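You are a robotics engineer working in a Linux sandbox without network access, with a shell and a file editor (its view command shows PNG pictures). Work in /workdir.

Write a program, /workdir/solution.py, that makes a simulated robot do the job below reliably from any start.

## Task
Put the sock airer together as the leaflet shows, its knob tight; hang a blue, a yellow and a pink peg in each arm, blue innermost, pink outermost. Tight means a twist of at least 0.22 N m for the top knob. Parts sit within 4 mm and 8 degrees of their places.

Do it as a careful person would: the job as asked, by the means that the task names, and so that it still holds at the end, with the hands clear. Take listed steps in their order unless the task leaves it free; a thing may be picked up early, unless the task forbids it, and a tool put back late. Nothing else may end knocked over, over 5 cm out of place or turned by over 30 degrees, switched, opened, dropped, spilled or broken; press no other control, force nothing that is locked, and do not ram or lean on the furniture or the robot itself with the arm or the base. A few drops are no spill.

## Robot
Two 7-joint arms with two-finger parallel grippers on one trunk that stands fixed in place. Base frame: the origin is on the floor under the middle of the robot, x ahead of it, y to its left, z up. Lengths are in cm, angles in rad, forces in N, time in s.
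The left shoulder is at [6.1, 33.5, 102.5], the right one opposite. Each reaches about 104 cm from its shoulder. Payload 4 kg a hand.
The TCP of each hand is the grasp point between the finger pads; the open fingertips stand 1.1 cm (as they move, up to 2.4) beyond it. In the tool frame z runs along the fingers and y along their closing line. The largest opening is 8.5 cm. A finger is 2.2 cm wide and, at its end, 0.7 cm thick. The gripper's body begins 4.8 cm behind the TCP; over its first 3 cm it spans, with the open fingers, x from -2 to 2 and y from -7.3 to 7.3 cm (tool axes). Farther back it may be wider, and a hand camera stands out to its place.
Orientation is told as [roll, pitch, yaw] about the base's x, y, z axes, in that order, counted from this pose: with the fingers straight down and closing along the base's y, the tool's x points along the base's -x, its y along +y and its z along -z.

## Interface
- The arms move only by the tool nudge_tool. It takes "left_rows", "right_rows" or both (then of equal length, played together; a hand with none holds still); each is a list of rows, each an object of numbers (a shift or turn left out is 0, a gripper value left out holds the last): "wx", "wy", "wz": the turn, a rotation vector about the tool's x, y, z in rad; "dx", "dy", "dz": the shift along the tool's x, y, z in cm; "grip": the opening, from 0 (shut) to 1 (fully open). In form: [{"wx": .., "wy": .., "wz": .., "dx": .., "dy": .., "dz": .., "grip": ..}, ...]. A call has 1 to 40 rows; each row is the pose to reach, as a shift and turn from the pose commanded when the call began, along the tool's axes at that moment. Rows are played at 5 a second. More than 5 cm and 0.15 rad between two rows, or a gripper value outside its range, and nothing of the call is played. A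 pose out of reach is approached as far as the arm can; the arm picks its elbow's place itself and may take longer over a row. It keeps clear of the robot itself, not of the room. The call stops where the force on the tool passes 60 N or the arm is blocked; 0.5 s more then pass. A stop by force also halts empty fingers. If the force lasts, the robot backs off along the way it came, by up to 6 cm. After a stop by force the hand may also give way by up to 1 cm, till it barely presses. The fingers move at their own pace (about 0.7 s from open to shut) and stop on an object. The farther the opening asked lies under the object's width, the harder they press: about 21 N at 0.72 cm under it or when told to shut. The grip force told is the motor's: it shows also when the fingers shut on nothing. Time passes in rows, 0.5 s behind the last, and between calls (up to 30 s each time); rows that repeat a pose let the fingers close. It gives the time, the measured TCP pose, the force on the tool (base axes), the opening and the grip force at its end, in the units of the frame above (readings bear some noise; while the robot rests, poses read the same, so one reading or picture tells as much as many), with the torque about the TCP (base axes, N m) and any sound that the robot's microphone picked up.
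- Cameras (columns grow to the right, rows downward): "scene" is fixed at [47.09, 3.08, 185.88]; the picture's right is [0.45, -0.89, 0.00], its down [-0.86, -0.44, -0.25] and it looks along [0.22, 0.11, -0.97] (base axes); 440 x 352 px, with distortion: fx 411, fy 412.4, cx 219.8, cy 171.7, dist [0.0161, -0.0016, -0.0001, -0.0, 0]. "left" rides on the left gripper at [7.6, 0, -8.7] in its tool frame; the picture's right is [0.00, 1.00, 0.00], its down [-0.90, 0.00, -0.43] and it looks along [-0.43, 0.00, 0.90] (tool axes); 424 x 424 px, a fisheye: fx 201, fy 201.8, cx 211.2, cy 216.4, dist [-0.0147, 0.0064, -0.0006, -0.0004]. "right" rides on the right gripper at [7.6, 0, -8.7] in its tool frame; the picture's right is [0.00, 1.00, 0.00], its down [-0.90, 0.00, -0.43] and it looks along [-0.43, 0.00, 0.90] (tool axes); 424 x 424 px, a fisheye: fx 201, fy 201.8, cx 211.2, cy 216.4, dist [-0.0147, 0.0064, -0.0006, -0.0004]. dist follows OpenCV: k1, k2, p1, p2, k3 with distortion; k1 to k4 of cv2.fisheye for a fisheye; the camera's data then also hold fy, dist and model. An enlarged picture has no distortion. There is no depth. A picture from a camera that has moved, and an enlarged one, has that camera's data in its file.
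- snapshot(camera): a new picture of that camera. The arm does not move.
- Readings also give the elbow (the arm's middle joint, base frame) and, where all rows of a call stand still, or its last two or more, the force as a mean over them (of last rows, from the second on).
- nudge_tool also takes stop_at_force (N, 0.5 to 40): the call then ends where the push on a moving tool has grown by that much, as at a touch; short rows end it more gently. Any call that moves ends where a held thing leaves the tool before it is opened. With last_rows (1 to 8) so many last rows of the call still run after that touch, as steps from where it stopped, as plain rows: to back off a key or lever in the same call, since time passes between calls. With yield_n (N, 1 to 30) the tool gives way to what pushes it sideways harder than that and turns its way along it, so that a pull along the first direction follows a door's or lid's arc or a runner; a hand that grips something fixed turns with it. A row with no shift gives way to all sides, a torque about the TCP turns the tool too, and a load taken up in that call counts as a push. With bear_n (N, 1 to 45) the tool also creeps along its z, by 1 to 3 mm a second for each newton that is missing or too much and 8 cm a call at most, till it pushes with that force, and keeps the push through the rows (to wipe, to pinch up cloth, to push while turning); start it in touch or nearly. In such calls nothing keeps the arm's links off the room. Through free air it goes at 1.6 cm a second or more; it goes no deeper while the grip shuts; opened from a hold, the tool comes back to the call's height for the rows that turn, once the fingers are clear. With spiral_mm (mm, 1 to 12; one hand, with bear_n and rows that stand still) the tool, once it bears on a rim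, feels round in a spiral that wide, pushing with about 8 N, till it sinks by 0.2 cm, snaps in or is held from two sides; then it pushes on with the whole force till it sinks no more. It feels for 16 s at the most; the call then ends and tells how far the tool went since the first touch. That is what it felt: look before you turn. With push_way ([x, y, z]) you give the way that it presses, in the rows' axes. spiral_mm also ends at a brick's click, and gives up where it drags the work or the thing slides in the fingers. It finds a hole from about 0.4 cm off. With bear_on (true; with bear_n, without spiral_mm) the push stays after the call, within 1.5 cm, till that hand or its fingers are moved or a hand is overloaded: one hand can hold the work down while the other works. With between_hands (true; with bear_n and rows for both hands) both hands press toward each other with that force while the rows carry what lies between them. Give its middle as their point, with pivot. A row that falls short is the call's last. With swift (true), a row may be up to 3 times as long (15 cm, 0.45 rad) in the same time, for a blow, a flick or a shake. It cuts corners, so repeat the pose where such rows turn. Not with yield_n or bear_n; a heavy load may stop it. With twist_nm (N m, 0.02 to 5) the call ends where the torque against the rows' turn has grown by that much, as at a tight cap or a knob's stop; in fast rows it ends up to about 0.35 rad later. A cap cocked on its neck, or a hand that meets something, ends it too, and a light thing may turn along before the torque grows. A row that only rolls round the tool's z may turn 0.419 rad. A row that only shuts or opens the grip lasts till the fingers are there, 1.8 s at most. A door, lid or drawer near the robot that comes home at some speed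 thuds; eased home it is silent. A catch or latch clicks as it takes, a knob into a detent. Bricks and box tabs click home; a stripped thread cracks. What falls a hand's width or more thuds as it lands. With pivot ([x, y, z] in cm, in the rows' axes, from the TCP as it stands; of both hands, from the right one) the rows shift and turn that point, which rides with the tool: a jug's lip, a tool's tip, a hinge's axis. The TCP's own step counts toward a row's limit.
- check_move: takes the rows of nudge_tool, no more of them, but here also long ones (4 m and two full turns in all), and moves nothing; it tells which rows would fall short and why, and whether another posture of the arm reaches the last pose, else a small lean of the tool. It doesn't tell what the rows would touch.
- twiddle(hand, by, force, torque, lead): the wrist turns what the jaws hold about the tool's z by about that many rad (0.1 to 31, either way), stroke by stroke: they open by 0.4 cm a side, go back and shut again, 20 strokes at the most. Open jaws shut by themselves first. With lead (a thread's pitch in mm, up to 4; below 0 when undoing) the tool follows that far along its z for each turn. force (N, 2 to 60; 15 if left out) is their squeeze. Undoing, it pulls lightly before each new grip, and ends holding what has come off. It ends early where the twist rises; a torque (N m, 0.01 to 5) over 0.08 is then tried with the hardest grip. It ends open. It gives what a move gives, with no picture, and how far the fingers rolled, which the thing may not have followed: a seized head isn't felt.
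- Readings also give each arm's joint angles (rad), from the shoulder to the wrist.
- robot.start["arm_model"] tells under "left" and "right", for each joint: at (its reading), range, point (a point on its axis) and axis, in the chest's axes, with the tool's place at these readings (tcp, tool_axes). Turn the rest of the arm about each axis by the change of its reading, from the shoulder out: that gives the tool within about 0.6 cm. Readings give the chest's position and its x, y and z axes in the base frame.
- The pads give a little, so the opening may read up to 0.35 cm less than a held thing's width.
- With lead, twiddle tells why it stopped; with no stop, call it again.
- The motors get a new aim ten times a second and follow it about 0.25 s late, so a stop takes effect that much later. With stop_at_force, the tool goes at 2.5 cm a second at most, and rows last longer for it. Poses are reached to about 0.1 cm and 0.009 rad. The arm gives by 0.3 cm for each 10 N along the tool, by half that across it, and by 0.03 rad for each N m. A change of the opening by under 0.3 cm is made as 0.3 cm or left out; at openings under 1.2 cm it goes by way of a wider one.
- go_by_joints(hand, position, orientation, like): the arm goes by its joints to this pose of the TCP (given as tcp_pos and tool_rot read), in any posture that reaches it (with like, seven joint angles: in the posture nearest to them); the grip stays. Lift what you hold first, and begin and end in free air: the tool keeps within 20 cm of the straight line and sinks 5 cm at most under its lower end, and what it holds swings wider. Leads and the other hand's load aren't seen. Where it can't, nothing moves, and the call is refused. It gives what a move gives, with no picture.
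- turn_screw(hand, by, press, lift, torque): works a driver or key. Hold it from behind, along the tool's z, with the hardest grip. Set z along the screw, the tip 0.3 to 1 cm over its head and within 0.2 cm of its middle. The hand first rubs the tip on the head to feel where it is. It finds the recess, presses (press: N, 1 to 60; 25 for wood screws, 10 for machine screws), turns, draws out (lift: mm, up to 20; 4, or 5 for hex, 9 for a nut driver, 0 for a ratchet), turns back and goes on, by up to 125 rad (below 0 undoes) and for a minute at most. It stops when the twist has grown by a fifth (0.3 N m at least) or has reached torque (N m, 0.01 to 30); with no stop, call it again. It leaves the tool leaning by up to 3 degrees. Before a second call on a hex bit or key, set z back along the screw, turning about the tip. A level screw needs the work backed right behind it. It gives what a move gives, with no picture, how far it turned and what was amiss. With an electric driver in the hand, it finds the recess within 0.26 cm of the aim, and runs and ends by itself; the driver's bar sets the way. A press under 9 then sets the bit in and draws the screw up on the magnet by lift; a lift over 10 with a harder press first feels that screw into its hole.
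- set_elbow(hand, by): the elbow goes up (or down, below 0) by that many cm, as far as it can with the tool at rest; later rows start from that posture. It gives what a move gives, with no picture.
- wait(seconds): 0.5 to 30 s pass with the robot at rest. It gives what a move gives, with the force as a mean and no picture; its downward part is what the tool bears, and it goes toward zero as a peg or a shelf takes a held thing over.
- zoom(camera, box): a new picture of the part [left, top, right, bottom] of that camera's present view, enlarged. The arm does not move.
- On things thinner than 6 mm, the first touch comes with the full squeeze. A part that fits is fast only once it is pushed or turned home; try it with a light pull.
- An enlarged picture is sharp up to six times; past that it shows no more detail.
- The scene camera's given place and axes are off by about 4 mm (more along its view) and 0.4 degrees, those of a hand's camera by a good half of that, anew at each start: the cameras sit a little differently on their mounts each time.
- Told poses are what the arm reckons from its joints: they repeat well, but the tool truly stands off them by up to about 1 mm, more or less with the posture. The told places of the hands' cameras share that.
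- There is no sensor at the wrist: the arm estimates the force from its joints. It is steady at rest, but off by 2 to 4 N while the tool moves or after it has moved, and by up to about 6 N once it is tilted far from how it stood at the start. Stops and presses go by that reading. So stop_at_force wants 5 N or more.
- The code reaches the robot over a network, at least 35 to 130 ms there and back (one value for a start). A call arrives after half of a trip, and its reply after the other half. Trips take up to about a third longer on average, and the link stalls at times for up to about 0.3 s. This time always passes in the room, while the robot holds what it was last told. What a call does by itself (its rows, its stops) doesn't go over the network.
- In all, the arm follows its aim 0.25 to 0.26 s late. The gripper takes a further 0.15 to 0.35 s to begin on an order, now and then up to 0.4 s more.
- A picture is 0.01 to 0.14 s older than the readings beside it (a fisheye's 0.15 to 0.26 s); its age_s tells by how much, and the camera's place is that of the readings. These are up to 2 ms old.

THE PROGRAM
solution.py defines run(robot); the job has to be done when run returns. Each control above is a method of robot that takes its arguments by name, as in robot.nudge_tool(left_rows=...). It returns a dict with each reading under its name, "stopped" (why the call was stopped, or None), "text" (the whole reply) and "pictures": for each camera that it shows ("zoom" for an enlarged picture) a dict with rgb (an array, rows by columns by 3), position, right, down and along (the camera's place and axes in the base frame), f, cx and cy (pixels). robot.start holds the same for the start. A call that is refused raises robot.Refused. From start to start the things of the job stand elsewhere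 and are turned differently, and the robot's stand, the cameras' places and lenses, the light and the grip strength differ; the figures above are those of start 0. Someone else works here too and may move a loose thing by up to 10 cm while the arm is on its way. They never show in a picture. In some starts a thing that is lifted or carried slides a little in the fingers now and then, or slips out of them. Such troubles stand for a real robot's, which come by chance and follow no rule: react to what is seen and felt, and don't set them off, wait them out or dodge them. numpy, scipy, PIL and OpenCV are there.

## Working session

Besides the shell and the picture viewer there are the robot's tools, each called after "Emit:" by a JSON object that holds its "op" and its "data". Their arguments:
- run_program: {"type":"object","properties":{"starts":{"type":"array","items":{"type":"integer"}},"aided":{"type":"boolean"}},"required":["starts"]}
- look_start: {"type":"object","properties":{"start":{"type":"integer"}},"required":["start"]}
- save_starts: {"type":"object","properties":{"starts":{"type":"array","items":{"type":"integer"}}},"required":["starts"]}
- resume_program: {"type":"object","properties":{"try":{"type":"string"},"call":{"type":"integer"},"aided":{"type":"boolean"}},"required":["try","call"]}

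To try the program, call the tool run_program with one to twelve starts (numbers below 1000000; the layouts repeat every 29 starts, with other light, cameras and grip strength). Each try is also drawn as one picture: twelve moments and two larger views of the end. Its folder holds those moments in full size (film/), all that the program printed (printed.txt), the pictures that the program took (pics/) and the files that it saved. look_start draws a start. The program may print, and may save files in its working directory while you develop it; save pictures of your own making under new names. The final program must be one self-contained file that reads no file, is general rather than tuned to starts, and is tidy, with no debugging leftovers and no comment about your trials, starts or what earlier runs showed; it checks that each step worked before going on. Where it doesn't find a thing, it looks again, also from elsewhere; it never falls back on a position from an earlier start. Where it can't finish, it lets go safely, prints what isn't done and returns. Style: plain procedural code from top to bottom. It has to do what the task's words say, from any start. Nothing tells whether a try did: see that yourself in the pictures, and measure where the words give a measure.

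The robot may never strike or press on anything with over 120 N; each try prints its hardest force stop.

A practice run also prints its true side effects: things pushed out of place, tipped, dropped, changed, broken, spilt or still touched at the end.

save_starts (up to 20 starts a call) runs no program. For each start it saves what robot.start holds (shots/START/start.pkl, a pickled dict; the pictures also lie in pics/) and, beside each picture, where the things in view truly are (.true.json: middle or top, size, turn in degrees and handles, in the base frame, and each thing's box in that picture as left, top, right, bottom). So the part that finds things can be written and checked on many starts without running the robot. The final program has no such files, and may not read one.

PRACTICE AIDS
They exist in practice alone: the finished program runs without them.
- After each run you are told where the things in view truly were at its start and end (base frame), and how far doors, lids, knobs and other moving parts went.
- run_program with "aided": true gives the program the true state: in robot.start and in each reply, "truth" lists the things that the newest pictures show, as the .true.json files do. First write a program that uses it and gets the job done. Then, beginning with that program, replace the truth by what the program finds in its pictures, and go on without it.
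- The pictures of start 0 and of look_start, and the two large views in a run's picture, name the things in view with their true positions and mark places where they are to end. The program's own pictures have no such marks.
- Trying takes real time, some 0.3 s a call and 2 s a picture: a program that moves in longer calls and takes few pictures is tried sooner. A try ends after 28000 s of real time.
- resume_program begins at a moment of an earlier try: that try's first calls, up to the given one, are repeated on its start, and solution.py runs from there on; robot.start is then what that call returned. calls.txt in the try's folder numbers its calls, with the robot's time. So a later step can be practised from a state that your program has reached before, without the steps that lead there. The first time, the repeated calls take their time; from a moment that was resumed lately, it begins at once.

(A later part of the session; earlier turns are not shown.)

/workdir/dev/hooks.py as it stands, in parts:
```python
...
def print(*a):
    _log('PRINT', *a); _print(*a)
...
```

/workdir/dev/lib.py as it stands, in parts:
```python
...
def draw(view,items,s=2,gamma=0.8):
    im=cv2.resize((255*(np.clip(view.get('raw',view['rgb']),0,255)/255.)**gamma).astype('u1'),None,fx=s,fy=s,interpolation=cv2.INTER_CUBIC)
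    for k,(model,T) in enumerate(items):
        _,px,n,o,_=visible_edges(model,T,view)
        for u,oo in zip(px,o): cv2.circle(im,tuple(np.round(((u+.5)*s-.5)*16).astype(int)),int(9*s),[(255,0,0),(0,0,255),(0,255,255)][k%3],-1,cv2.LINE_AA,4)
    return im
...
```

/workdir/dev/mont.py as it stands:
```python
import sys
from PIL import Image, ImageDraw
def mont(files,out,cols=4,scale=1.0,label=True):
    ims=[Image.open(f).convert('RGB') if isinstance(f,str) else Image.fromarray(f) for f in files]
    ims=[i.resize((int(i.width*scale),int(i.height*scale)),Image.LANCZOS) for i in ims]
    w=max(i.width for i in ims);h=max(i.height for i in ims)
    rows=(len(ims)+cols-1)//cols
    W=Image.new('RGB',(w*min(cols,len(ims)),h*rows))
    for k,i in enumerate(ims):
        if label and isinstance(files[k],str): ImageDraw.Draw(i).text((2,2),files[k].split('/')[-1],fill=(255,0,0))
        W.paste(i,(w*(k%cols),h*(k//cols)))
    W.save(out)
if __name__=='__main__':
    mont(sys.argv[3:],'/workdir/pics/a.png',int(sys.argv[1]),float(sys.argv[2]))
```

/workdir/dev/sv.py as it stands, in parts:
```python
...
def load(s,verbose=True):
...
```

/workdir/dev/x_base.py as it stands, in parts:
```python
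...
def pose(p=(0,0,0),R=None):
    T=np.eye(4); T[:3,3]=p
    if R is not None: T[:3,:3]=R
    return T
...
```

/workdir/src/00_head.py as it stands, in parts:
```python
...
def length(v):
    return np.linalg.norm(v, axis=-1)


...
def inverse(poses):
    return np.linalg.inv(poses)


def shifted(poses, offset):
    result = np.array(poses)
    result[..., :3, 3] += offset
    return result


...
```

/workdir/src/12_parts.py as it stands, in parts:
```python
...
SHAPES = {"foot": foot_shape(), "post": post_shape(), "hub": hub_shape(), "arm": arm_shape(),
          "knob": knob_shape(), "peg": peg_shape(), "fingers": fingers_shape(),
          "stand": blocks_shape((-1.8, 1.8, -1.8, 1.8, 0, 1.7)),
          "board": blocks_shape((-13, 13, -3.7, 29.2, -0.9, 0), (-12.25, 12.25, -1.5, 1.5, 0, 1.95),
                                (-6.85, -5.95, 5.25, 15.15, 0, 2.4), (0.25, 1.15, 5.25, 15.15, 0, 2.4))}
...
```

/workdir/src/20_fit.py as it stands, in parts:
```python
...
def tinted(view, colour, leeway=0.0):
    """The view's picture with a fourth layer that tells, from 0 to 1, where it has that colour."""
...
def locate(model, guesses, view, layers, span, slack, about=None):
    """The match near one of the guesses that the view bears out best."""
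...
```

Emit:
{"op": "run_program", "data": {"starts": [4,115,114,35,79,57,86,23,70,82,3,48], "aided": true}}

```text
start 4: the program ran to its end; ended at 52 s after 28 calls; force stops 0; side effects: none; picture: runs/031_start4/film.png
truly, at the start (base frame, cm): airer foot middle [71.8, 9.8, 74.6], turned -2.0 degrees; square post middle [79.1, 36.9, 81.8], turned -99.0 degrees; square hub middle [81.6, -12.8, 74.0], turned -80.0 degrees; slotted arm middle [64.9, 32.0, 73.4], turned -2.0 degrees; slotted arm middle [67.6, 46.2, 74.7], turned 126.0 degrees; slotted arm middle [66.4, -16.0, 74.7], turned -90.0 degrees; slotted arm middle [71.9, -16.1, 74.7], turned -90.0 degrees; pink airer peg middle [59.2, 55.8, 75.9], turned -99.0 degrees; blue airer peg middle [58.6, 51.7, 75.9], turned -99.0 degrees; yellow airer peg middle [57.9, 47.6, 75.9], turned -99.0 degrees; yellow airer peg middle [57.2, 43.4, 75.9], turned -99.0 degrees; pink airer peg middle [56.5, 39.3, 75.9], turned -99.0 degrees; blue airer peg middle [55.8, 35.1, 75.9], turned -99.0 degrees; yellow airer peg middle [58.9, -8.3, 75.9], turned -90.0 degrees; pink airer peg middle [58.9, -12.5, 75.9], turned -90.0 degrees; blue airer peg middle [58.9, -16.7, 75.9], turned -90.0 degrees
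truly, at the end (base frame, cm): airer foot middle [71.8, 9.8, 74.6], turned -2.0 degrees; square post middle [79.1, 36.9, 81.8], turned -99.0 degrees; square hub middle [81.6, -12.8, 74.0], turned -80.0 degrees; slotted arm middle [64.9, 32.0, 73.4], turned -2.0 degrees; slotted arm middle [67.6, 46.2, 74.7], turned 126.0 degrees; slotted arm middle [66.4, -16.0, 74.7], turned -90.0 degrees; slotted arm middle [71.9, -16.1, 74.7], turned -90.0 degrees; pink airer peg middle [59.2, 55.8, 75.9], turned -99.0 degrees; blue airer peg middle [58.6, 51.7, 75.9], turned -99.0 degrees; yellow airer peg middle [57.9, 47.6, 75.9], turned -99.0 degrees; yellow airer peg middle [57.2, 43.4, 75.9], turned -99.0 degrees; pink airer peg middle [56.5, 39.3, 75.9], turned -99.0 degrees; blue airer peg middle [55.8, 35.1, 75.9], turned -99.0 degrees; yellow airer peg middle [58.9, -8.3, 75.9], turned -90.0 degrees; pink airer peg middle [58.9, -12.5, 75.9], turned -90.0 degrees; blue airer peg middle [58.9, -16.7, 75.9], turned -90.0 degrees
['airer foot', 'square post', 'square hub', 'slotted arm', 'slotted arm', 'slotted arm', 'slotted arm', 'pink airer peg', 'blue airer peg', 'yellow airer peg', 'yellow airer peg', 'pink airer peg', 'blue airer peg', 'yellow airer peg', 'pink airer peg', 'blue airer peg']

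start 115: the program ran to its end; ended at 51 s after 28 calls; force stops 0; side effects: none; picture: runs/031_start115/film.png
truly, at the start (base frame, cm): airer foot middle [73.8, 9.8, 74.6], turned -119.0 degrees; square post middle [85.8, 37.5, 81.8], turned -90.0 degrees; square hub middle [86.4, -11.0, 74.0], turned -76.0 degrees; slotted arm middle [58.4, 30.2, 72.9], turned 79.0 degrees; slotted arm middle [79.0, 32.0, 73.0], turned -94.0 degrees; slotted arm middle [68.0, -22.5, 73.4], turned -85.0 degrees; slotted arm middle [91.4, -24.5, 73.1], turned 51.0 degrees; pink airer peg middle [63.1, 53.0, 75.9], turned -90.0 degrees; blue airer peg middle [63.1, 48.8, 75.9], turned -90.0 degrees; yellow airer peg middle [63.1, 44.6, 75.9], turned -90.0 degrees; yellow airer peg middle [63.1, 40.4, 75.9], turned -90.0 degrees; pink airer peg middle [63.1, 36.2, 75.9], turned -90.0 degrees; blue airer peg middle [63.1, 32.0, 75.9], turned -90.0 degrees; yellow airer peg middle [63.5, -8.1, 75.9], turned -86.0 degrees; pink airer peg middle [63.8, -12.3, 75.9], turned -86.0 degrees; blue airer peg middle [64.1, -16.5, 75.9], turned -86.0 degrees
truly, at the end (base frame, cm): airer foot middle [73.8, 9.8, 74.6], turned -119.0 degrees; square post middle [85.8, 37.5, 81.8], turned -90.0 degrees; square hub middle [86.4, -11.0, 74.0], turned -76.0 degrees; slotted arm middle [58.4, 30.2, 72.9], turned 79.0 degrees; slotted arm middle [79.0, 32.0, 73.0], turned -94.0 degrees; slotted arm middle [68.0, -22.5, 73.4], turned -85.0 degrees; slotted arm middle [91.4, -24.5, 73.1], turned 51.0 degrees; pink airer peg middle [63.1, 53.0, 75.9], turned -90.0 degrees; blue airer peg middle [63.1, 48.8, 75.9], turned -90.0 degrees; yellow airer peg middle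 [63.1, 44.6, 75.9], turned -90.0 degrees; yellow airer peg middle [63.1, 40.4, 75.9], turned -90.0 degrees; pink airer peg middle [63.1, 36.2, 75.9], turned -90.0 degrees; blue airer peg middle [63.1, 32.0, 75.9], turned -90.0 degrees; yellow airer peg middle [63.5, -8.1, 75.9], turned -86.0 degrees; pink airer peg middle [63.8, -12.3, 75.9], turned -86.0 degrees; blue airer peg middle [64.1, -16.5, 75.9], turned -86.0 degrees
['airer foot', 'square post', 'square hub', 'slotted arm', 'slotted arm', 'slotted arm', 'slotted arm', 'pink airer peg', 'blue airer peg', 'yellow airer peg', 'yellow airer peg', 'pink airer peg', 'blue airer peg', 'yellow airer peg', 'pink airer peg', 'blue airer peg']

start 114: the program ran to its end; ended at 50 s after 28 calls; force stops 0; side effects: none; picture: runs/031_start114/film.png
truly, at the start (base frame, cm): airer foot middle [63.6, -50.2, 74.6], turned 50.0 degrees; square post middle [80.1, -34.1, 81.8], turned -135.0 degrees; square hub middle [44.9, -66.3, 74.0], turned -37.0 degrees; slotted arm middle [85.6, -13.4, 72.9], turned -65.0 degrees; slotted arm middle [67.7, -32.6, 72.9], turned -3.0 degrees; slotted arm middle [33.7, -61.1, 74.7], turned -137.0 degrees; slotted arm middle [33.3, -73.6, 74.3], turned 32.0 degrees; pink airer peg middle [75.0, -7.1, 75.9], turned -135.0 degrees; blue airer peg middle [72.1, -10.1, 75.9], turned -135.0 degrees; yellow airer peg middle [69.1, -13.1, 75.9], turned -135.0 degrees; yellow airer peg middle [66.1, -16.0, 75.9], turned -135.0 degrees; pink airer peg middle [63.2, -19.0, 75.9], turned -135.0 degrees; blue airer peg middle [60.2, -22.0, 75.9], turned -135.0 degrees; yellow airer peg middle [34.2, -50.4, 75.9], turned -137.0 degrees; pink airer peg middle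 [31.1, -53.3, 75.9], turned -137.0 degrees; blue airer peg middle [28.1, -56.1, 75.9], turned -137.0 degrees
truly, at the end (base frame, cm): airer foot middle [63.6, -50.2, 74.6], turned 50.0 degrees; square post middle [80.1, -34.1, 81.8], turned -135.0 degrees; square hub middle [44.9, -66.3, 74.0], turned -37.0 degrees; slotted arm middle [85.6, -13.4, 72.9], turned -65.0 degrees; slotted arm middle [67.7, -32.6, 72.9], turned -3.0 degrees; slotted arm middle [33.7, -61.1, 74.7], turned -137.0 degrees; slotted arm middle [33.3, -73.6, 74.3], turned 32.0 degrees; pink airer peg middle [75.0, -7.1, 75.9], turned -135.0 degrees; blue airer peg middle [72.1, -10.1, 75.9], turned -135.0 degrees; yellow airer peg middle [69.1, -13.1, 75.9], turned -135.0 degrees; yellow airer peg middle [66.1, -16.0, 75.9], turned -135.0 degrees; pink airer peg middle [63.2, -19.0, 75.9], turned -135.0 degrees; blue airer peg middle [60.2, -22.0, 75.9], turned -135.0 degrees; yellow airer peg middle [34.2, -50.4, 75.9], turned -137.0 degrees; pink airer peg middle [31.1, -53.3, 75.9], turned -137.0 degrees; blue airer peg middle [28.1, -56.1, 75.9], turned -137.0 degrees
['airer foot', 'square post', 'square hub', 'slotted arm', 'slotted arm', 'slotted arm', 'slotted arm', 'pink airer peg', 'blue airer peg', 'yellow airer peg', 'yellow airer peg', 'pink airer peg', 'blue airer peg', 'yellow airer peg', 'pink airer peg', 'blue airer peg']

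start 35: the program ran to its end; ended at 47 s after 28 calls; force stops 0; side effects: none; picture: runs/031_start35/film.png
truly, at the start (base frame, cm): airer foot middle [49.3, 53.9, 74.6], turned 78.0 degrees; square post middle [33.0, 82.5, 81.8], turned -40.0 degrees; square hub middle [79.0, 28.6, 74.0], turned -94.0 degrees; slotted arm middle [30.4, 67.4, 73.4], turned -128.0 degrees; slotted arm middle [11.6, 84.7, 72.9], turned 38.0 degrees; slotted arm middle [61.0, 27.4, 74.7], turned 125.0 degrees; slotted arm middle [63.9, 34.4, 74.7], turned -43.0 degrees; pink airer peg middle [6.5, 75.2, 75.9], turned -40.0 degrees; blue airer peg middle [9.7, 72.5, 75.9], turned -40.0 degrees; yellow airer peg middle [12.9, 69.7, 75.9], turned -40.0 degrees; yellow airer peg middle [16.1, 67.0, 75.9], turned -40.0 degrees; pink airer peg middle [19.3, 64.3, 75.9], turned -40.0 degrees; blue airer peg middle [22.5, 61.6, 75.9], turned -40.0 degrees; yellow airer peg middle [49.4, 30.1, 75.9], turned -43.0 degrees; pink airer peg middle [52.5, 27.3, 75.9], turned -43.0 degrees; blue airer peg middle [55.6, 24.4, 75.9], turned -43.0 degrees
truly, at the end (base frame, cm): airer foot middle [49.3, 53.9, 74.6], turned 78.0 degrees; square post middle [33.0, 82.5, 81.8], turned -40.0 degrees; square hub middle [79.0, 28.6, 74.0], turned -94.0 degrees; slotted arm middle [30.4, 67.4, 73.4], turned -128.0 degrees; slotted arm middle [11.6, 84.7, 72.9], turned 38.0 degrees; slotted arm middle [61.0, 27.4, 74.7], turned 125.0 degrees; slotted arm middle [63.9, 34.4, 74.7], turned -43.0 degrees; pink airer peg middle [6.5, 75.2, 75.9], turned -40.0 degrees; blue airer peg middle [9.7, 72.5, 75.9], turned -40.0 degrees; yellow airer peg middle [12.9, 69.7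, 75.9], turned -40.0 degrees; yellow airer peg middle [16.1, 67.0, 75.9], turned -40.0 degrees; pink airer peg middle [19.3, 64.3, 75.9], turned -40.0 degrees; blue airer peg middle [22.5, 61.6, 75.9], turned -40.0 degrees; yellow airer peg middle [49.4, 30.1, 75.9], turned -43.0 degrees; pink airer peg middle [52.5, 27.3, 75.9], turned -43.0 degrees; blue airer peg middle [55.6, 24.4, 75.9], turned -43.0 degrees
['airer foot', 'square post', 'square hub', 'slotted arm', 'slotted arm', 'slotted arm', 'slotted arm', 'pink airer peg', 'blue airer peg', 'yellow airer peg', 'yellow airer peg', 'pink airer peg', 'blue airer peg', 'yellow airer peg', 'pink airer peg', 'blue airer peg']

start 79: the program ran to its end; ended at 49 s after 28 calls; force stops 0; side effects: none; picture: runs/031_start79/film.png
truly, at the start (base frame, cm): airer foot middle [73.1, 11.3, 74.6], turned 175.0 degrees; square post middle [79.2, 40.8, 81.8], turned -90.0 degrees; square hub middle [80.2, -10.5, 74.0], turned -76.0 degrees; slotted arm middle [69.2, 45.5, 74.7], turned 168.0 degrees; slotted arm middle [68.6, 31.7, 73.0], turned -57.0 degrees; slotted arm middle [68.7, -26.2, 73.4], turned -15.0 degrees; slotted arm middle [70.7, -14.4, 74.7], turned -86.0 degrees; pink airer peg middle [56.6, 56.5, 75.9], turned -90.0 degrees; blue airer peg middle [56.6, 52.3, 75.9], turned -90.0 degrees; yellow airer peg middle [56.5, 48.1, 75.9], turned -90.0 degrees; yellow airer peg middle [56.5, 43.9, 75.9], turned -90.0 degrees; pink airer peg middle [56.5, 39.7, 75.9], turned -90.0 degrees; blue airer peg middle [56.5, 35.5, 75.9], turned -90.0 degrees; yellow airer peg middle [57.2, -7.5, 75.9], turned -86.0 degrees; pink airer peg middle [57.5, -11.7, 75.9], turned -86.0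 degrees; blue airer peg middle [57.8, -15.9, 75.9], turned -86.0 degrees
truly, at the end (base frame, cm): airer foot middle [73.1, 11.3, 74.6], turned 175.0 degrees; square post middle [79.2, 40.8, 81.8], turned -90.0 degrees; square hub middle [80.2, -10.5, 74.0], turned -76.0 degrees; slotted arm middle [69.2, 45.5, 74.7], turned 168.0 degrees; slotted arm middle [68.6, 31.7, 73.0], turned -57.0 degrees; slotted arm middle [68.7, -26.2, 73.4], turned -15.0 degrees; slotted arm middle [70.7, -14.4, 74.7], turned -86.0 degrees; pink airer peg middle [56.6, 56.5, 75.9], turned -90.0 degrees; blue airer peg middle [56.6, 52.3, 75.9], turned -90.0 degrees; yellow airer peg middle [56.5, 48.1, 75.9], turned -90.0 degrees; yellow airer peg middle [56.5, 43.9, 75.9], turned -90.0 degrees; pink airer peg middle [56.5, 39.7, 75.9], turned -90.0 degrees; blue airer peg middle [56.5, 35.5, 75.9], turned -90.0 degrees; yellow airer peg middle [57.2, -7.5, 75.9], turned -86.0 degrees; pink airer peg middle [57.5, -11.7, 75.9], turned -86.0 degrees; blue airer peg middle [57.8, -15.9, 75.9], turned -86.0 degrees
['airer foot', 'square post', 'square hub', 'slotted arm', 'slotted arm', 'slotted arm', 'slotted arm', 'pink airer peg', 'blue airer peg', 'yellow airer peg', 'yellow airer peg', 'pink airer peg', 'blue airer peg', 'yellow airer peg', 'pink airer peg', 'blue airer peg']

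start 57: the program ran to its end; ended at 50 s after 28 calls; force stops 0; side effects: none; picture: runs/031_start57/film.png
truly, at the start (base frame, cm): airer foot middle [73.8, 9.8, 74.6], turned -119.0 degrees; square post middle [85.8, 37.5, 81.8], turned -90.0 degrees; square hub middle [86.4, -11.0, 74.0], turned -76.0 degrees; slotted arm middle [58.4, 30.2, 72.9], turned 79.0 degrees; slotted arm middle [79.0, 32.0, 73.0], turned -94.0 degrees; slotted arm middle [68.0, -22.5, 73.4], turned -85.0 degrees; slotted arm middle [91.4, -24.5, 73.1], turned 51.0 degrees; pink airer peg middle [63.1, 53.0, 75.9], turned -90.0 degrees; blue airer peg middle [63.1, 48.8, 75.9], turned -90.0 degrees; yellow airer peg middle [63.1, 44.6, 75.9], turned -90.0 degrees; yellow airer peg middle [63.1, 40.4, 75.9], turned -90.0 degrees; pink airer peg middle [63.1, 36.2, 75.9], turned -90.0 degrees; blue airer peg middle [63.1, 32.0, 75.9], turned -90.0 degrees; yellow airer peg middle [63.5, -8.1, 75.9], turned -86.0 degrees; pink airer peg middle [63.8, -12.3, 75.9], turned -86.0 degrees; blue airer peg middle [64.1, -16.5, 75.9], turned -86.0 degrees
truly, at the end (base frame, cm): airer foot middle [73.8, 9.8, 74.6], turned -119.0 degrees; square post middle [85.8, 37.5, 81.8], turned -90.0 degrees; square hub middle [86.4, -11.0, 74.0], turned -76.0 degrees; slotted arm middle [58.4, 30.2, 72.9], turned 79.0 degrees; slotted arm middle [79.0, 32.0, 73.0], turned -94.0 degrees; slotted arm middle [68.0, -22.5, 73.4], turned -85.0 degrees; slotted arm middle [91.4, -24.5, 73.1], turned 51.0 degrees; pink airer peg middle [63.1, 53.0, 75.9], turned -90.0 degrees; blue airer peg middle [63.1, 48.8, 75.9], turned -90.0 degrees; yellow airer peg middle [63.1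, 44.6, 75.9], turned -90.0 degrees; yellow airer peg middle [63.1, 40.4, 75.9], turned -90.0 degrees; pink airer peg middle [63.1, 36.2, 75.9], turned -90.0 degrees; blue airer peg middle [63.1, 32.0, 75.9], turned -90.0 degrees; yellow airer peg middle [63.5, -8.1, 75.9], turned -86.0 degrees; pink airer peg middle [63.8, -12.3, 75.9], turned -86.0 degrees; blue airer peg middle [64.1, -16.5, 75.9], turned -86.0 degrees
['airer foot', 'square post', 'square hub', 'slotted arm', 'slotted arm', 'slotted arm', 'slotted arm', 'pink airer peg', 'blue airer peg', 'yellow airer peg', 'yellow airer peg', 'pink airer peg', 'blue airer peg', 'yellow airer peg', 'pink airer peg', 'blue airer peg']

start 86: the program ran to its end; ended at 53 s after 28 calls; force stops 0; side effects: none; picture: runs/031_start86/film.png
truly, at the start (base frame, cm): airer foot middle [73.8, 9.8, 74.6], turned -119.0 degrees; square post middle [85.8, 37.5, 81.8], turned -90.0 degrees; square hub middle [86.4, -11.0, 74.0], turned -76.0 degrees; slotted arm middle [58.4, 30.2, 72.9], turned 79.0 degrees; slotted arm middle [79.0, 32.0, 73.0], turned -94.0 degrees; slotted arm middle [68.0, -22.5, 73.4], turned -85.0 degrees; slotted arm middle [91.4, -24.5, 73.1], turned 51.0 degrees; pink airer peg middle [63.1, 53.0, 75.9], turned -90.0 degrees; blue airer peg middle [63.1, 48.8, 75.9], turned -90.0 degrees; yellow airer peg middle [63.1, 44.6, 75.9], turned -90.0 degrees; yellow airer peg middle [63.1, 40.4, 75.9], turned -90.0 degrees; pink airer peg middle [63.1, 36.2, 75.9], turned -90.0 degrees; blue airer peg middle [63.1, 32.0, 75.9], turned -90.0 degrees; yellow airer peg middle [63.5, -8.1, 75.9], turned -86.0 degrees; pink airer peg middle [63.8, -12.3, 75.9], turned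 -86.0 degrees; blue airer peg middle [64.1, -16.5, 75.9], turned -86.0 degrees
truly, at the end (base frame, cm): airer foot middle [73.8, 9.8, 74.6], turned -119.0 degrees; square post middle [85.8, 37.5, 81.8], turned -90.0 degrees; square hub middle [86.4, -11.0, 74.0], turned -76.0 degrees; slotted arm middle [58.4, 30.2, 72.9], turned 79.0 degrees; slotted arm middle [79.0, 32.0, 73.0], turned -94.0 degrees; slotted arm middle [68.0, -22.5, 73.4], turned -85.0 degrees; slotted arm middle [91.4, -24.5, 73.1], turned 51.0 degrees; pink airer peg middle [63.1, 53.0, 75.9], turned -90.0 degrees; blue airer peg middle [63.1, 48.8, 75.9], turned -90.0 degrees; yellow airer peg middle [63.1, 44.6, 75.9], turned -90.0 degrees; yellow airer peg middle [63.1, 40.4, 75.9], turned -90.0 degrees; pink airer peg middle [63.1, 36.2, 75.9], turned -90.0 degrees; blue airer peg middle [63.1, 32.0, 75.9], turned -90.0 degrees; yellow airer peg middle [63.5, -8.1, 75.9], turned -86.0 degrees; pink airer peg middle [63.8, -12.3, 75.9], turned -86.0 degrees; blue airer peg middle [64.1, -16.5, 75.9], turned -86.0 degrees
['airer foot', 'square post', 'square hub', 'slotted arm', 'slotted arm', 'slotted arm', 'slotted arm', 'pink airer peg', 'blue airer peg', 'yellow airer peg', 'yellow airer peg', 'pink airer peg', 'blue airer peg', 'yellow airer peg', 'pink airer peg', 'blue airer peg']

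start 23: the program ran to its end; ended at 52 s after 28 calls; force stops 0; side effects: none; picture: runs/031_start23/film.png
truly, at the start (base frame, cm): airer foot middle [63.3, 13.4, 74.6], turned 101.0 degrees; square post middle [78.9, 36.8, 81.8], turned -99.0 degrees; square hub middle [81.0, -13.1, 74.0], turned -81.0 degrees; slotted arm middle [60.3, 38.5, 74.3], turned 93.0 degrees; slotted arm middle [66.1, 58.0, 73.3], turned 71.0 degrees; slotted arm middle [65.7, -16.1, 74.7], turned -91.0 degrees; slotted arm middle [72.0, -21.5, 74.3], turned -94.0 degrees; pink airer peg middle [58.8, 55.5, 75.9], turned -99.0 degrees; blue airer peg middle [58.2, 51.3, 75.9], turned -99.0 degrees; yellow airer peg middle [57.5, 47.2, 75.9], turned -99.0 degrees; yellow airer peg middle [56.9, 43.0, 75.9], turned -99.0 degrees; pink airer peg middle [56.3, 38.9, 75.9], turned -99.0 degrees; blue airer peg middle [55.7, 34.7, 75.9], turned -99.0 degrees; yellow airer peg middle [58.3, -8.2, 75.9], turned -91.0 degrees; pink airer peg middle [58.3, -12.4, 75.9], turned -91.0 degrees; blue airer peg middle [58.2, -16.6, 75.9], turned -91.0 degrees
truly, at the end (base frame, cm): airer foot middle [63.3, 13.4, 74.6], turned 101.0 degrees; square post middle [78.9, 36.8, 81.8], turned -99.0 degrees; square hub middle [81.0, -13.1, 74.0], turned -81.0 degrees; slotted arm middle [60.3, 38.5, 74.3], turned 93.0 degrees; slotted arm middle [66.1, 58.0, 73.3], turned 71.0 degrees; slotted arm middle [65.7, -16.1, 74.7], turned -91.0 degrees; slotted arm middle [72.0, -21.5, 74.3], turned -94.0 degrees; pink airer peg middle [58.8, 55.5, 75.9], turned -99.0 degrees; blue airer peg middle [58.2, 51.3, 75.9], turned -99.0 degrees; yellow airer peg middle [57.5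, 47.2, 75.9], turned -99.0 degrees; yellow airer peg middle [56.9, 43.0, 75.9], turned -99.0 degrees; pink airer peg middle [56.3, 38.9, 75.9], turned -99.0 degrees; blue airer peg middle [55.7, 34.7, 75.9], turned -99.0 degrees; yellow airer peg middle [58.3, -8.2, 75.9], turned -91.0 degrees; pink airer peg middle [58.3, -12.4, 75.9], turned -91.0 degrees; blue airer peg middle [58.2, -16.6, 75.9], turned -91.0 degrees
['airer foot', 'square post', 'square hub', 'slotted arm', 'slotted arm', 'slotted arm', 'slotted arm', 'pink airer peg', 'blue airer peg', 'yellow airer peg', 'yellow airer peg', 'pink airer peg', 'blue airer peg', 'yellow airer peg', 'pink airer peg', 'blue airer peg']

start 70: the program ran to its end; ended at 50 s after 28 calls; force stops 0; side effects: none; picture: runs/031_start70/film.png
truly, at the start (base frame, cm): airer foot middle [65.8, 9.7, 74.6], turned -58.0 degrees; square post middle [83.4, 37.8, 81.8], turned -94.0 degrees; square hub middle [79.5, -31.2, 74.0], turned 83.0 degrees; slotted arm middle [80.2, 54.6, 72.9], turned -50.0 degrees; slotted arm middle [73.8, 29.7, 73.0], turned -119.0 degrees; slotted arm middle [85.7, -13.6, 73.0], turned 15.0 degrees; slotted arm middle [64.6, -21.9, 74.6], turned 94.0 degrees; pink airer peg middle [61.9, 55.0, 75.9], turned -94.0 degrees; blue airer peg middle [61.6, 50.8, 75.9], turned -94.0 degrees; yellow airer peg middle [61.2, 46.6, 75.9], turned -94.0 degrees; yellow airer peg middle [60.9, 42.4, 75.9], turned -94.0 degrees; pink airer peg middle [60.6, 38.2, 75.9], turned -94.0 degrees; blue airer peg middle [60.3, 34.0, 75.9], turned -94.0 degrees; yellow airer peg middle [57.6, -7.0, 75.9], turned -93.0 degrees; pink airer peg middle [57.4, -11.2, 75.9], turned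 -93.0 degrees; blue airer peg middle [57.2, -15.4, 75.9], turned -93.0 degrees
truly, at the end (base frame, cm): airer foot middle [65.8, 9.7, 74.6], turned -58.0 degrees; square post middle [83.4, 37.8, 81.8], turned -94.0 degrees; square hub middle [79.5, -31.2, 74.0], turned 83.0 degrees; slotted arm middle [80.2, 54.6, 72.9], turned -50.0 degrees; slotted arm middle [73.8, 29.7, 73.0], turned -119.0 degrees; slotted arm middle [85.7, -13.6, 73.0], turned 15.0 degrees; slotted arm middle [64.6, -21.9, 74.6], turned 94.0 degrees; pink airer peg middle [61.9, 55.0, 75.9], turned -94.0 degrees; blue airer peg middle [61.6, 50.8, 75.9], turned -94.0 degrees; yellow airer peg middle [61.2, 46.6, 75.9], turned -94.0 degrees; yellow airer peg middle [60.9, 42.4, 75.9], turned -94.0 degrees; pink airer peg middle [60.6, 38.2, 75.9], turned -94.0 degrees; blue airer peg middle [60.3, 34.0, 75.9], turned -94.0 degrees; yellow airer peg middle [57.6, -7.0, 75.9], turned -93.0 degrees; pink airer peg middle [57.4, -11.2, 75.9], turned -93.0 degrees; blue airer peg middle [57.2, -15.4, 75.9], turned -93.0 degrees
['airer foot', 'square post', 'square hub', 'slotted arm', 'slotted arm', 'slotted arm', 'slotted arm', 'pink airer peg', 'blue airer peg', 'yellow airer peg', 'yellow airer peg', 'pink airer peg', 'blue airer peg', 'yellow airer peg', 'pink airer peg', 'blue airer peg']

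start 82: the program ran to its end; ended at 48 s after 28 calls; force stops 0; side effects: none; picture: runs/031_start82/film.png
truly, at the start (base frame, cm): airer foot middle [70.9, 17.3, 74.6], turned 157.0 degrees; square post middle [81.6, 41.0, 81.8], turned -90.0 degrees; square hub middle [80.8, -12.5, 74.0], turned -80.0 degrees; slotted arm middle [66.4, 48.8, 74.7], turned -90.0 degrees; slotted arm middle [71.6, 44.9, 74.7], turned 88.0 degrees; slotted arm middle [65.6, -15.7, 74.7], turned -90.0 degrees; slotted arm middle [71.2, -18.5, 74.7], turned 81.0 degrees; pink airer peg middle [58.9, 56.5, 75.9], turned -90.0 degrees; blue airer peg middle [58.9, 52.3, 75.9], turned -90.0 degrees; yellow airer peg middle [58.9, 48.1, 75.9], turned -90.0 degrees; yellow airer peg middle [58.9, 43.9, 75.9], turned -90.0 degrees; pink airer peg middle [58.9, 39.7, 75.9], turned -90.0 degrees; blue airer peg middle [58.8, 35.5, 75.9], turned -90.0 degrees; yellow airer peg middle [58.1, -8.0, 75.9], turned -90.0 degrees; pink airer peg middle [58.1, -12.2, 75.9], turned -90.0 degrees; blue airer peg middle [58.1, -16.4, 75.9], turned -90.0 degrees
truly, at the end (base frame, cm): airer foot middle [70.9, 17.3, 74.6], turned 157.0 degrees; square post middle [81.6, 41.0, 81.8], turned -90.0 degrees; square hub middle [80.8, -12.5, 74.0], turned -80.0 degrees; slotted arm middle [66.4, 48.8, 74.7], turned -90.0 degrees; slotted arm middle [71.6, 44.9, 74.7], turned 88.0 degrees; slotted arm middle [65.6, -15.7, 74.7], turned -90.0 degrees; slotted arm middle [71.2, -18.5, 74.7], turned 81.0 degrees; pink airer peg middle [58.9, 56.5, 75.9], turned -90.0 degrees; blue airer peg middle [58.9, 52.3, 75.9], turned -90.0 degrees; yellow airer peg middle [58.9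, 48.1, 75.9], turned -90.0 degrees; yellow airer peg middle [58.9, 43.9, 75.9], turned -90.0 degrees; pink airer peg middle [58.9, 39.7, 75.9], turned -90.0 degrees; blue airer peg middle [58.8, 35.5, 75.9], turned -90.0 degrees; yellow airer peg middle [58.1, -8.0, 75.9], turned -90.0 degrees; pink airer peg middle [58.1, -12.2, 75.9], turned -90.0 degrees; blue airer peg middle [58.1, -16.4, 75.9], turned -90.0 degrees
['airer foot', 'square post', 'square hub', 'slotted arm', 'slotted arm', 'slotted arm', 'slotted arm', 'pink airer peg', 'blue airer peg', 'yellow airer peg', 'yellow airer peg', 'pink airer peg', 'blue airer peg', 'yellow airer peg', 'pink airer peg', 'blue airer peg']

start 3: the program ran to its end; ended at 50 s after 28 calls; force stops 0; side effects: none; picture: runs/031_start3/film.png
truly, at the start (base frame, cm): airer foot middle [57.3, -42.4, 74.6], turned 45.0 degrees; square post middle [83.1, -32.7, 81.8], turned -133.0 degrees; square hub middle [44.7, -68.8, 74.0], turned -125.0 degrees; slotted arm middle [70.4, -6.6, 73.0], turned -145.0 degrees; slotted arm middle [78.2, -25.5, 74.0], turned -145.0 degrees; slotted arm middle [24.3, -69.8, 72.9], turned 49.0 degrees; slotted arm middle [35.6, -64.3, 74.7], turned -135.0 degrees; pink airer peg middle [77.0, -5.9, 75.9], turned -133.0 degrees; blue airer peg middle [74.2, -9.0, 75.9], turned -133.0 degrees; yellow airer peg middle [71.3, -12.0, 75.9], turned -133.0 degrees; yellow airer peg middle [68.4, -15.1, 75.9], turned -133.0 degrees; pink airer peg middle [65.6, -18.2, 75.9], turned -133.0 degrees; blue airer peg middle [62.7, -21.3, 75.9], turned -133.0 degrees; yellow airer peg middle [31.8, -49.6, 75.9], turned -135.0 degrees; pink airer peg middle [28.8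, -52.6, 75.9], turned -135.0 degrees; blue airer peg middle [25.9, -55.6, 75.9], turned -135.0 degrees
truly, at the end (base frame, cm): airer foot middle [57.3, -42.4, 74.6], turned 45.0 degrees; square post middle [83.1, -32.7, 81.8], turned -133.0 degrees; square hub middle [44.7, -68.8, 74.0], turned -125.0 degrees; slotted arm middle [70.4, -6.6, 73.0], turned -145.0 degrees; slotted arm middle [78.2, -25.5, 74.0], turned -145.0 degrees; slotted arm middle [24.3, -69.8, 72.9], turned 49.0 degrees; slotted arm middle [35.6, -64.3, 74.7], turned -135.0 degrees; pink airer peg middle [77.0, -5.9, 75.9], turned -133.0 degrees; blue airer peg middle [74.2, -9.0, 75.9], turned -133.0 degrees; yellow airer peg middle [71.3, -12.0, 75.9], turned -133.0 degrees; yellow airer peg middle [68.4, -15.1, 75.9], turned -133.0 degrees; pink airer peg middle [65.6, -18.2, 75.9], turned -133.0 degrees; blue airer peg middle [62.7, -21.3, 75.9], turned -133.0 degrees; yellow airer peg middle [31.8, -49.6, 75.9], turned -135.0 degrees; pink airer peg middle [28.8, -52.6, 75.9], turned -135.0 degrees; blue airer peg middle [25.9, -55.6, 75.9], turned -135.0 degrees
['airer foot', 'square post', 'square hub', 'slotted arm', 'slotted arm', 'slotted arm', 'slotted arm', 'pink airer peg', 'blue airer peg', 'yellow airer peg', 'yellow airer peg', 'pink airer peg', 'blue airer peg', 'yellow airer peg', 'pink airer peg', 'blue airer peg']

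start 48: the program ran to its end; ended at 48 s after 28 calls; force stops 0; side effects: none; picture: runs/031_start48/film.png
truly, at the start (base frame, cm): airer foot middle [44.7, 53.9, 74.6], turned -75.0 degrees; square post middle [36.2, 77.7, 81.8], turned -45.0 degrees; square hub middle [74.0, 41.1, 74.0], turned -37.0 degrees; slotted arm middle [20.0, 72.3, 74.7], turned -45.0 degrees; slotted arm middle [23.8, 76.3, 74.7], turned -45.0 degrees; slotted arm middle [55.8, 16.7, 73.4], turned 135.0 degrees; slotted arm middle [74.3, 29.1, 74.6], turned 155.0 degrees; pink airer peg middle [9.2, 72.4, 75.9], turned -45.0 degrees; blue airer peg middle [12.2, 69.5, 75.9], turned -45.0 degrees; yellow airer peg middle [15.2, 66.5, 75.9], turned -45.0 degrees; yellow airer peg middle [18.2, 63.6, 75.9], turned -45.0 degrees; pink airer peg middle [21.2, 60.6, 75.9], turned -45.0 degrees; blue airer peg middle [24.1, 57.7, 75.9], turned -45.0 degrees; yellow airer peg middle [54.3, 28.9, 75.9], turned -47.0 degrees; pink airer peg middle [57.2, 25.8, 75.9], turned -47.0 degrees; blue airer peg middle [60.1, 22.7, 75.9], turned -47.0 degrees
truly, at the end (base frame, cm): airer foot middle [44.7, 53.9, 74.6], turned -75.0 degrees; square post middle [36.2, 77.7, 81.8], turned -45.0 degrees; square hub middle [74.0, 41.1, 74.0], turned -37.0 degrees; slotted arm middle [20.0, 72.3, 74.7], turned -45.0 degrees; slotted arm middle [23.8, 76.3, 74.7], turned -45.0 degrees; slotted arm middle [55.8, 16.7, 73.4], turned 135.0 degrees; slotted arm middle [74.3, 29.1, 74.6], turned 155.0 degrees; pink airer peg middle [9.2, 72.4, 75.9], turned -45.0 degrees; blue airer peg middle [12.2, 69.5, 75.9], turned -45.0 degrees; yellow airer peg middle [15.2, 66.5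, 75.9], turned -45.0 degrees; yellow airer peg middle [18.2, 63.6, 75.9], turned -45.0 degrees; pink airer peg middle [21.2, 60.6, 75.9], turned -45.0 degrees; blue airer peg middle [24.1, 57.7, 75.9], turned -45.0 degrees; yellow airer peg middle [54.3, 28.9, 75.9], turned -47.0 degrees; pink airer peg middle [57.2, 25.8, 75.9], turned -47.0 degrees; blue airer peg middle [60.1, 22.7, 75.9], turned -47.0 degrees
['airer foot', 'square post', 'square hub', 'slotted arm', 'slotted arm', 'slotted arm', 'slotted arm', 'pink airer peg', 'blue airer peg', 'yellow airer peg', 'yellow airer peg', 'pink airer peg', 'blue airer peg', 'yellow airer peg', 'pink airer peg', 'blue airer peg']
```

```bash
cd /workdir; rm -rf runs/*/pics; cd dev; cat > c4.py <<'E'
from lib import *
import glob
ims=[]
for d in sorted(glob.glob('/workdir/runs/031*')):
    for r in pickle.load(open(d+'/fing.pkl','rb')):
        v=r['view']; v['rgb']=v['rgb'].astype('f4'); T=r['tool']; eye=None
        # the camera's own pose: view pose less the tilt is not stored; use the view's origin with the tool's mount
        eye=pose(v['pose'][:3,3],v['pose'][:3,:3]); L=tinted(v,'any'); slack=(0.3,0.3,0.3,0.005,0.005,0.005)
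        old=locate(SHAPES['fingers'],[T],v,L,0.7,slack,eye)
        ms=[locate(SHAPES['fingers'],[shifted(T,z*eye[:3,2])],v,L,0.8,slack,eye) for z in (-.9,-.6,-.3,0.3,.6,.9)]+[old]
        new=max(ms,key=lambda m:m.evidence)
        f=lambda m:(inverse(eye)@T@inverse(m.pose)@eye)[:3,3].round(2)
        print(d[18:],r['hand'],r['k'],'old %.2f'%old.share,f(old),'new %.2f'%new.share,f(new),'DIFF' if length(f(old)-f(new))>.1 else '', [round(m.share,2) for m in ms[:-1]])
        if d.endswith(('t4','115')): ims.append(draw(v,[(SHAPES['fingers'],old.pose),(SHAPES['fingers'],new.pose)],1))
mont(ims,'/workdir/pics/a.png',4,1)
E
OMP_NUM_THREADS=1 OPENBLAS_NUM_THREADS=1 python c4.py | sed 's/np.float64//g; s/  */ /g; s/[()]//g'
```

```text
start114 left 0 old 0.76 [ 0.19 0.18 -0.29] new 0.77 [ 0.19 0.18 -0.3 ] [0.36, 0.76, 0.76, 0.77, 0.77, 0.76]
start114 left 1 old 0.76 [ 0.19 0.17 -0.29] new 0.76 [ 0.19 0.17 -0.3 ] [0.32, 0.75, 0.76, 0.76, 0.76, 0.76]
start114 left 2 old 0.75 [ 0.19 0.18 -0.29] new 0.75 [ 0.19 0.18 -0.29] [0.34, 0.74, 0.75, 0.75, 0.75, 0.75]
start114 right 0 old 0.43 [ 0.29 -0.1 0. ] new 0.71 [ 0.3 0.36 -0.88] DIFF [0.29, 0.26, 0.42, 0.71, 0.71, 0.71]
start114 right 1 old 0.48 [ 0.29 0.06 -0.3 ] new 0.71 [ 0.3 0.36 -0.89] DIFF [0.26, 0.3, 0.36, 0.71, 0.71, 0.71]
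start114 right 2 old 0.44 [ 0.3 0.02 -0.23] new 0.68 [ 0.3 0.37 -0.89] DIFF [0.29, 0.37, 0.42, 0.68, 0.68, 0.68]
start115 left 0 old 0.41 [-0.04 -0.05 -0.25] new 0.68 [-0.04 0.39 0.46] DIFF [0.68, 0.68, 0.68, 0.68, 0.41, 0.37]
start115 left 1 old 0.43 [-0.25 0.13 0.05] new 0.68 [-0.04 0.38 0.46] DIFF [0.68, 0.68, 0.68, 0.56, 0.42, 0.41]
start115 left 2 old 0.42 [-0.04 -0.04 -0.25] new 0.66 [-0.03 0.39 0.45] DIFF [0.65, 0.66, 0.66, 0.42, 0.4, 0.37]
start115 right 0 old 0.64 [ 0.11 -0.2 -0.21] new 0.64 [ 0.11 -0.2 -0.22] [0.38, 0.62, 0.63, 0.64, 0.64, 0.57]
start115 right 1 old 0.69 [ 0.11 -0.21 -0.2 ] new 0.69 [ 0.11 -0.2 -0.21] [0.3, 0.68, 0.68, 0.69, 0.69, 0.68]
start115 right 2 old 0.66 [ 0.11 -0.2 -0.21] new 0.66 [ 0.11 -0.2 -0.21] [0.61, 0.64, 0.65, 0.65, 0.65, 0.56]
start23 left 0 old 0.69 [0.14 0.3 0.25] new 0.69 [0.14 0.3 0.25] [0.67, 0.68, 0.69, 0.69, 0.41, 0.51]
start23 left 1 old 0.72 [0.14 0.3 0.25] new 0.72 [0.15 0.3 0.25] [0.71, 0.71, 0.72, 0.72, 0.71, 0.4]
start23 left 2 old 0.68 [0.15 0.3 0.25] new 0.68 [0.15 0.3 0.26] [0.68, 0.68, 0.68, 0.68, 0.41, 0.36]
start23 right 0 old 0.71 [ 0.13 -0.27 0.38] new 0.71 [ 0.13 -0.27 0.39] [0.71, 0.71, 0.71, 0.71, 0.61, 0.44]
start23 right 1 old 0.70 [ 0.13 -0.26 0.38] new 0.70 [ 0.13 -0.26 0.39] [0.7, 0.7, 0.7, 0.56, 0.54, 0.43]
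start23 right 2 old 0.69 [ 0.13 -0.27 0.38] new 0.70 [ 0.13 -0.27 0.39] [0.69, 0.69, 0.7, 0.53, 0.55, 0.4]
start3 left 0 old 0.71 [-0.09 0.14 -0.43] new 0.71 [-0.09 0.14 -0.42] [0.4, 0.7, 0.71, 0.71, 0.71, 0.47]
start3 left 1 old 0.75 [-0.09 0.14 -0.43] new 0.75 [-0.09 0.14 -0.43] [0.28, 0.54, 0.74, 0.75, 0.75, 0.75]
start3 left 2 old 0.75 [-0.09 0.14 -0.43] new 0.75 [-0.09 0.14 -0.43] [0.38, 0.53, 0.75, 0.75, 0.75, 0.75]
start3 right 0 old 0.73 [ 0.13 -0.11 0.31] new 0.73 [ 0.13 -0.11 0.31] [0.71, 0.71, 0.72, 0.72, 0.43, 0.59]
start3 right 1 old 0.79 [ 0.13 -0.11 0.31] new 0.79 [ 0.13 -0.11 0.32] [0.79, 0.79, 0.79, 0.79, 0.78, 0.53]
start3 right 2 old 0.72 [ 0.13 -0.11 0.31] new 0.72 [ 0.13 -0.11 0.31] [0.72, 0.72, 0.72, 0.71, 0.41, 0.55]
start35 left 0 old 0.70 [ 0.04 0.23 -0.68] new 0.70 [ 0.04 0.23 -0.69] [0.3, 0.34, 0.37, 0.7, 0.7, 0.7]
start35 left 1 old 0.69 [ 0.04 0.23 -0.69] new 0.70 [ 0.04 0.23 -0.69] [0.3, 0.36, 0.35, 0.69, 0.7, 0.7]
start35 left 2 old 0.65 [ 0.04 0.23 -0.68] new 0.66 [ 0.04 0.26 -0.75] [0.3, 0.3, 0.64, 0.65, 0.66, 0.66]
start35 right 0 old 0.76 [ 0.32 -0.06 -0.11] new 0.76 [ 0.32 -0.06 -0.11] [0.39, 0.76, 0.76, 0.76, 0.75, 0.75]
start35 right 1 old 0.82 [ 0.32 -0.06 -0.11] new 0.82 [ 0.32 -0.06 -0.11] [0.81, 0.81, 0.82, 0.82, 0.82, 0.81]
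start35 right 2 old 0.76 [ 0.32 -0.06 -0.11] new 0.76 [ 0.32 -0.06 -0.12] [0.76, 0.76, 0.76, 0.76, 0.76, 0.76]
start4 left 0 old 0.81 [-0.12 0.13 -0.15] new 0.81 [-0.12 0.13 -0.15] [0.42, 0.81, 0.81, 0.81, 0.81, 0.81]
start4 left 1 old 0.78 [-0.12 0.13 -0.15] new 0.79 [-0.12 0.13 -0.16] [0.78, 0.78, 0.78, 0.79, 0.79, 0.46]
start4 left 2 old 0.78 [-0.12 0.13 -0.16] new 0.79 [-0.12 0.13 -0.16] [0.55, 0.78, 0.78, 0.79, 0.78, 0.57]
start4 right 0 old 0.71 [ 0.23 -0.13 0.55] new 0.72 [ 0.24 -0.14 0.57] [0.72, 0.72, 0.72, 0.7, 0.4, 0.41]
start4 right 1 old 0.62 [0.24 0.11 0.09] new 0.71 [ 0.24 -0.13 0.56] DIFF [0.7, 0.71, 0.7, 0.58, 0.54, 0.54]
start4 right 2 old 0.71 [ 0.23 -0.13 0.56] new 0.72 [ 0.24 -0.14 0.57] [0.72, 0.72, 0.72, 0.45, 0.42, 0.52]
start48 left 0 old 0.70 [-0.34 -0.16 0.12] new 0.70 [-0.34 -0.16 0.12] [0.69, 0.7, 0.7, 0.64, 0.6, 0.57]
start48 left 1 old 0.73 [-0.34 -0.16 0.13] new 0.74 [-0.34 -0.16 0.13] [0.73, 0.73, 0.74, 0.45, 0.72, 0.47]
start48 left 2 old 0.73 [-0.34 -0.16 0.13] new 0.73 [-0.34 -0.16 0.13] [0.72, 0.73, 0.73, 0.72, 0.6, 0.41]
start48 right 0 old 0.68 [-0.02 -0.17 -0.19] new 0.69 [-0.02 -0.17 -0.19] [0.29, 0.68, 0.68, 0.68, 0.69, 0.53]
start48 right 1 old 0.70 [-0.03 -0.17 -0.19] new 0.70 [-0.03 -0.17 -0.19] [0.59, 0.7, 0.7, 0.7, 0.7, 0.59]
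start48 right 2 old 0.68 [-0.02 -0.17 -0.19] new 0.68 [-0.02 -0.17 -0.19] [0.35, 0.67, 0.68, 0.68, 0.68, 0.53]
start57 left 0 old 0.68 [-0.06 0.09 0.4 ] new 0.68 [-0.06 0.09 0.4 ] [0.68, 0.68, 0.68, 0.68, 0.39, 0.45]
start57 left 1 old 0.71 [-0.06 0.09 0.4 ] new 0.71 [-0.06 0.09 0.4 ] [0.71, 0.71, 0.71, 0.57, 0.4, 0.4]
start57 left 2 old 0.67 [-0.06 0.09 0.4 ] new 0.67 [-0.06 0.09 0.4 ] [0.67, 0.67, 0.67, 0.67, 0.67, 0.41]
start57 right 0 old 0.72 [ 0.32 0.26 -0.29] new 0.72 [ 0.32 0.26 -0.3 ] [0.71, 0.71, 0.72, 0.71, 0.72, 0.71]
start57 right 1 old 0.70 [ 0.32 0.26 -0.29] new 0.71 [ 0.32 0.26 -0.29] [0.42, 0.7, 0.7, 0.71, 0.71, 0.71]
start57 right 2 old 0.70 [ 0.32 0.26 -0.29] new 0.70 [ 0.32 0.26 -0.29] [0.32, 0.54, 0.7, 0.7, 0.7, 0.69]
start70 left 0 old 0.72 [ 0.1 -0.12 0.16] new 0.72 [ 0.1 -0.12 0.16] [0.72, 0.72, 0.72, 0.71, 0.54, 0.53]
start70 left 1 old 0.70 [ 0.1 -0.13 0.15] new 0.70 [ 0.1 -0.13 0.15] [0.69, 0.7, 0.7, 0.7, 0.57, 0.41]
start70 left 2 old 0.69 [ 0.1 -0.12 0.16] new 0.69 [ 0.1 -0.12 0.16] [0.69, 0.69, 0.69, 0.69, 0.69, 0.53]
start70 right 0 old 0.72 [ 0.19 -0.07 -0.52] new 0.72 [ 0.19 -0.07 -0.53] [0.35, 0.35, 0.72, 0.72, 0.72, 0.72]
start70 right 1 old 0.74 [ 0.19 -0.07 -0.52] new 0.74 [ 0.19 -0.07 -0.51] [0.38, 0.36, 0.74, 0.74, 0.74, 0.74]
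start70 right 2 old 0.72 [ 0.19 -0.07 -0.52] new 0.72 [ 0.19 -0.07 -0.52] [0.41, 0.33, 0.72, 0.72, 0.72, 0.72]
start79 left 0 old 0.72 [ 0.11 0.19 -0.53] new 0.73 [ 0.11 0.18 -0.54] [0.35, 0.39, 0.72, 0.72, 0.72, 0.73]
start79 left 1 old 0.73 [ 0.1 0.19 -0.53] new 0.74 [ 0.1 0.19 -0.54] [0.28, 0.29, 0.73, 0.73, 0.74, 0.74]
start79 left 2 old 0.69 [ 0.1 0.19 -0.53] new 0.70 [ 0.1 0.19 -0.54] [0.34, 0.38, 0.68, 0.69, 0.69, 0.7]
start79 right 0 old 0.68 [ 0.04 0.13 -0.13] new 0.68 [ 0.04 0.13 -0.13] [0.64, 0.66, 0.68, 0.68, 0.68, 0.43]
start79 right 1 old 0.68 [ 0.04 0.13 -0.13] new 0.68 [ 0.04 0.13 -0.14] [0.64, 0.64, 0.68, 0.68, 0.68, 0.52]
start79 right 2 old 0.69 [ 0.04 0.13 -0.14] new 0.69 [ 0.04 0.13 -0.14] [0.64, 0.67, 0.69, 0.69, 0.69, 0.44]
start82 left 0 old 0.79 [ 0.12 0.1 -0.39] new 0.79 [ 0.12 0.1 -0.39] [0.37, 0.79, 0.79, 0.79, 0.79, 0.79]
start82 left 1 old 0.84 [ 0.13 0.09 -0.4 ] new 0.84 [ 0.12 0.09 -0.4 ] [0.44, 0.41, 0.84, 0.84, 0.84, 0.84]
start82 left 2 old 0.77 [ 0.12 0.1 -0.39] new 0.77 [ 0.12 0.1 -0.4 ] [0.38, 0.77, 0.77, 0.77, 0.77, 0.77]
start82 right 0 old 0.77 [ 0. 0.01 -0.31] new 0.77 [ 0. 0.01 -0.31] [0.32, 0.77, 0.77, 0.77, 0.77, 0.77]
start82 right 1 old 0.76 [ 0. 0. -0.31] new 0.76 [ 0. 0. -0.31] [0.75, 0.75, 0.75, 0.75, 0.75, 0.75]
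start82 right 2 old 0.73 [ 0. 0. -0.31] new 0.73 [ 0. 0. -0.31] [0.3, 0.73, 0.73, 0.73, 0.73, 0.72]
start86 left 0 old 0.78 [-0.01 -0.19 -0.42] new 0.78 [-0.01 -0.19 -0.42] [0.38, 0.77, 0.78, 0.78, 0.78, 0.77]
start86 left 1 old 0.78 [-0.01 -0.19 -0.42] new 0.78 [-0.01 -0.19 -0.42] [0.38, 0.76, 0.77, 0.77, 0.77, 0.77]
start86 left 2 old 0.74 [-0.01 -0.19 -0.41] new 0.75 [-0.01 -0.19 -0.43] [0.37, 0.73, 0.74, 0.75, 0.75, 0.74]
start86 right 0 old 0.69 [0.21 0.34 0.13] new 0.69 [0.21 0.34 0.13] [0.68, 0.69, 0.69, 0.69, 0.57, 0.42]
start86 right 1 old 0.74 [0.21 0.35 0.13] new 0.74 [0.21 0.35 0.14] [0.74, 0.74, 0.74, 0.73, 0.46, 0.44]
start86 right 2 old 0.67 [0.21 0.34 0.13] new 0.68 [0.21 0.34 0.13] [0.66, 0.66, 0.67, 0.68, 0.39, 0.4]
```

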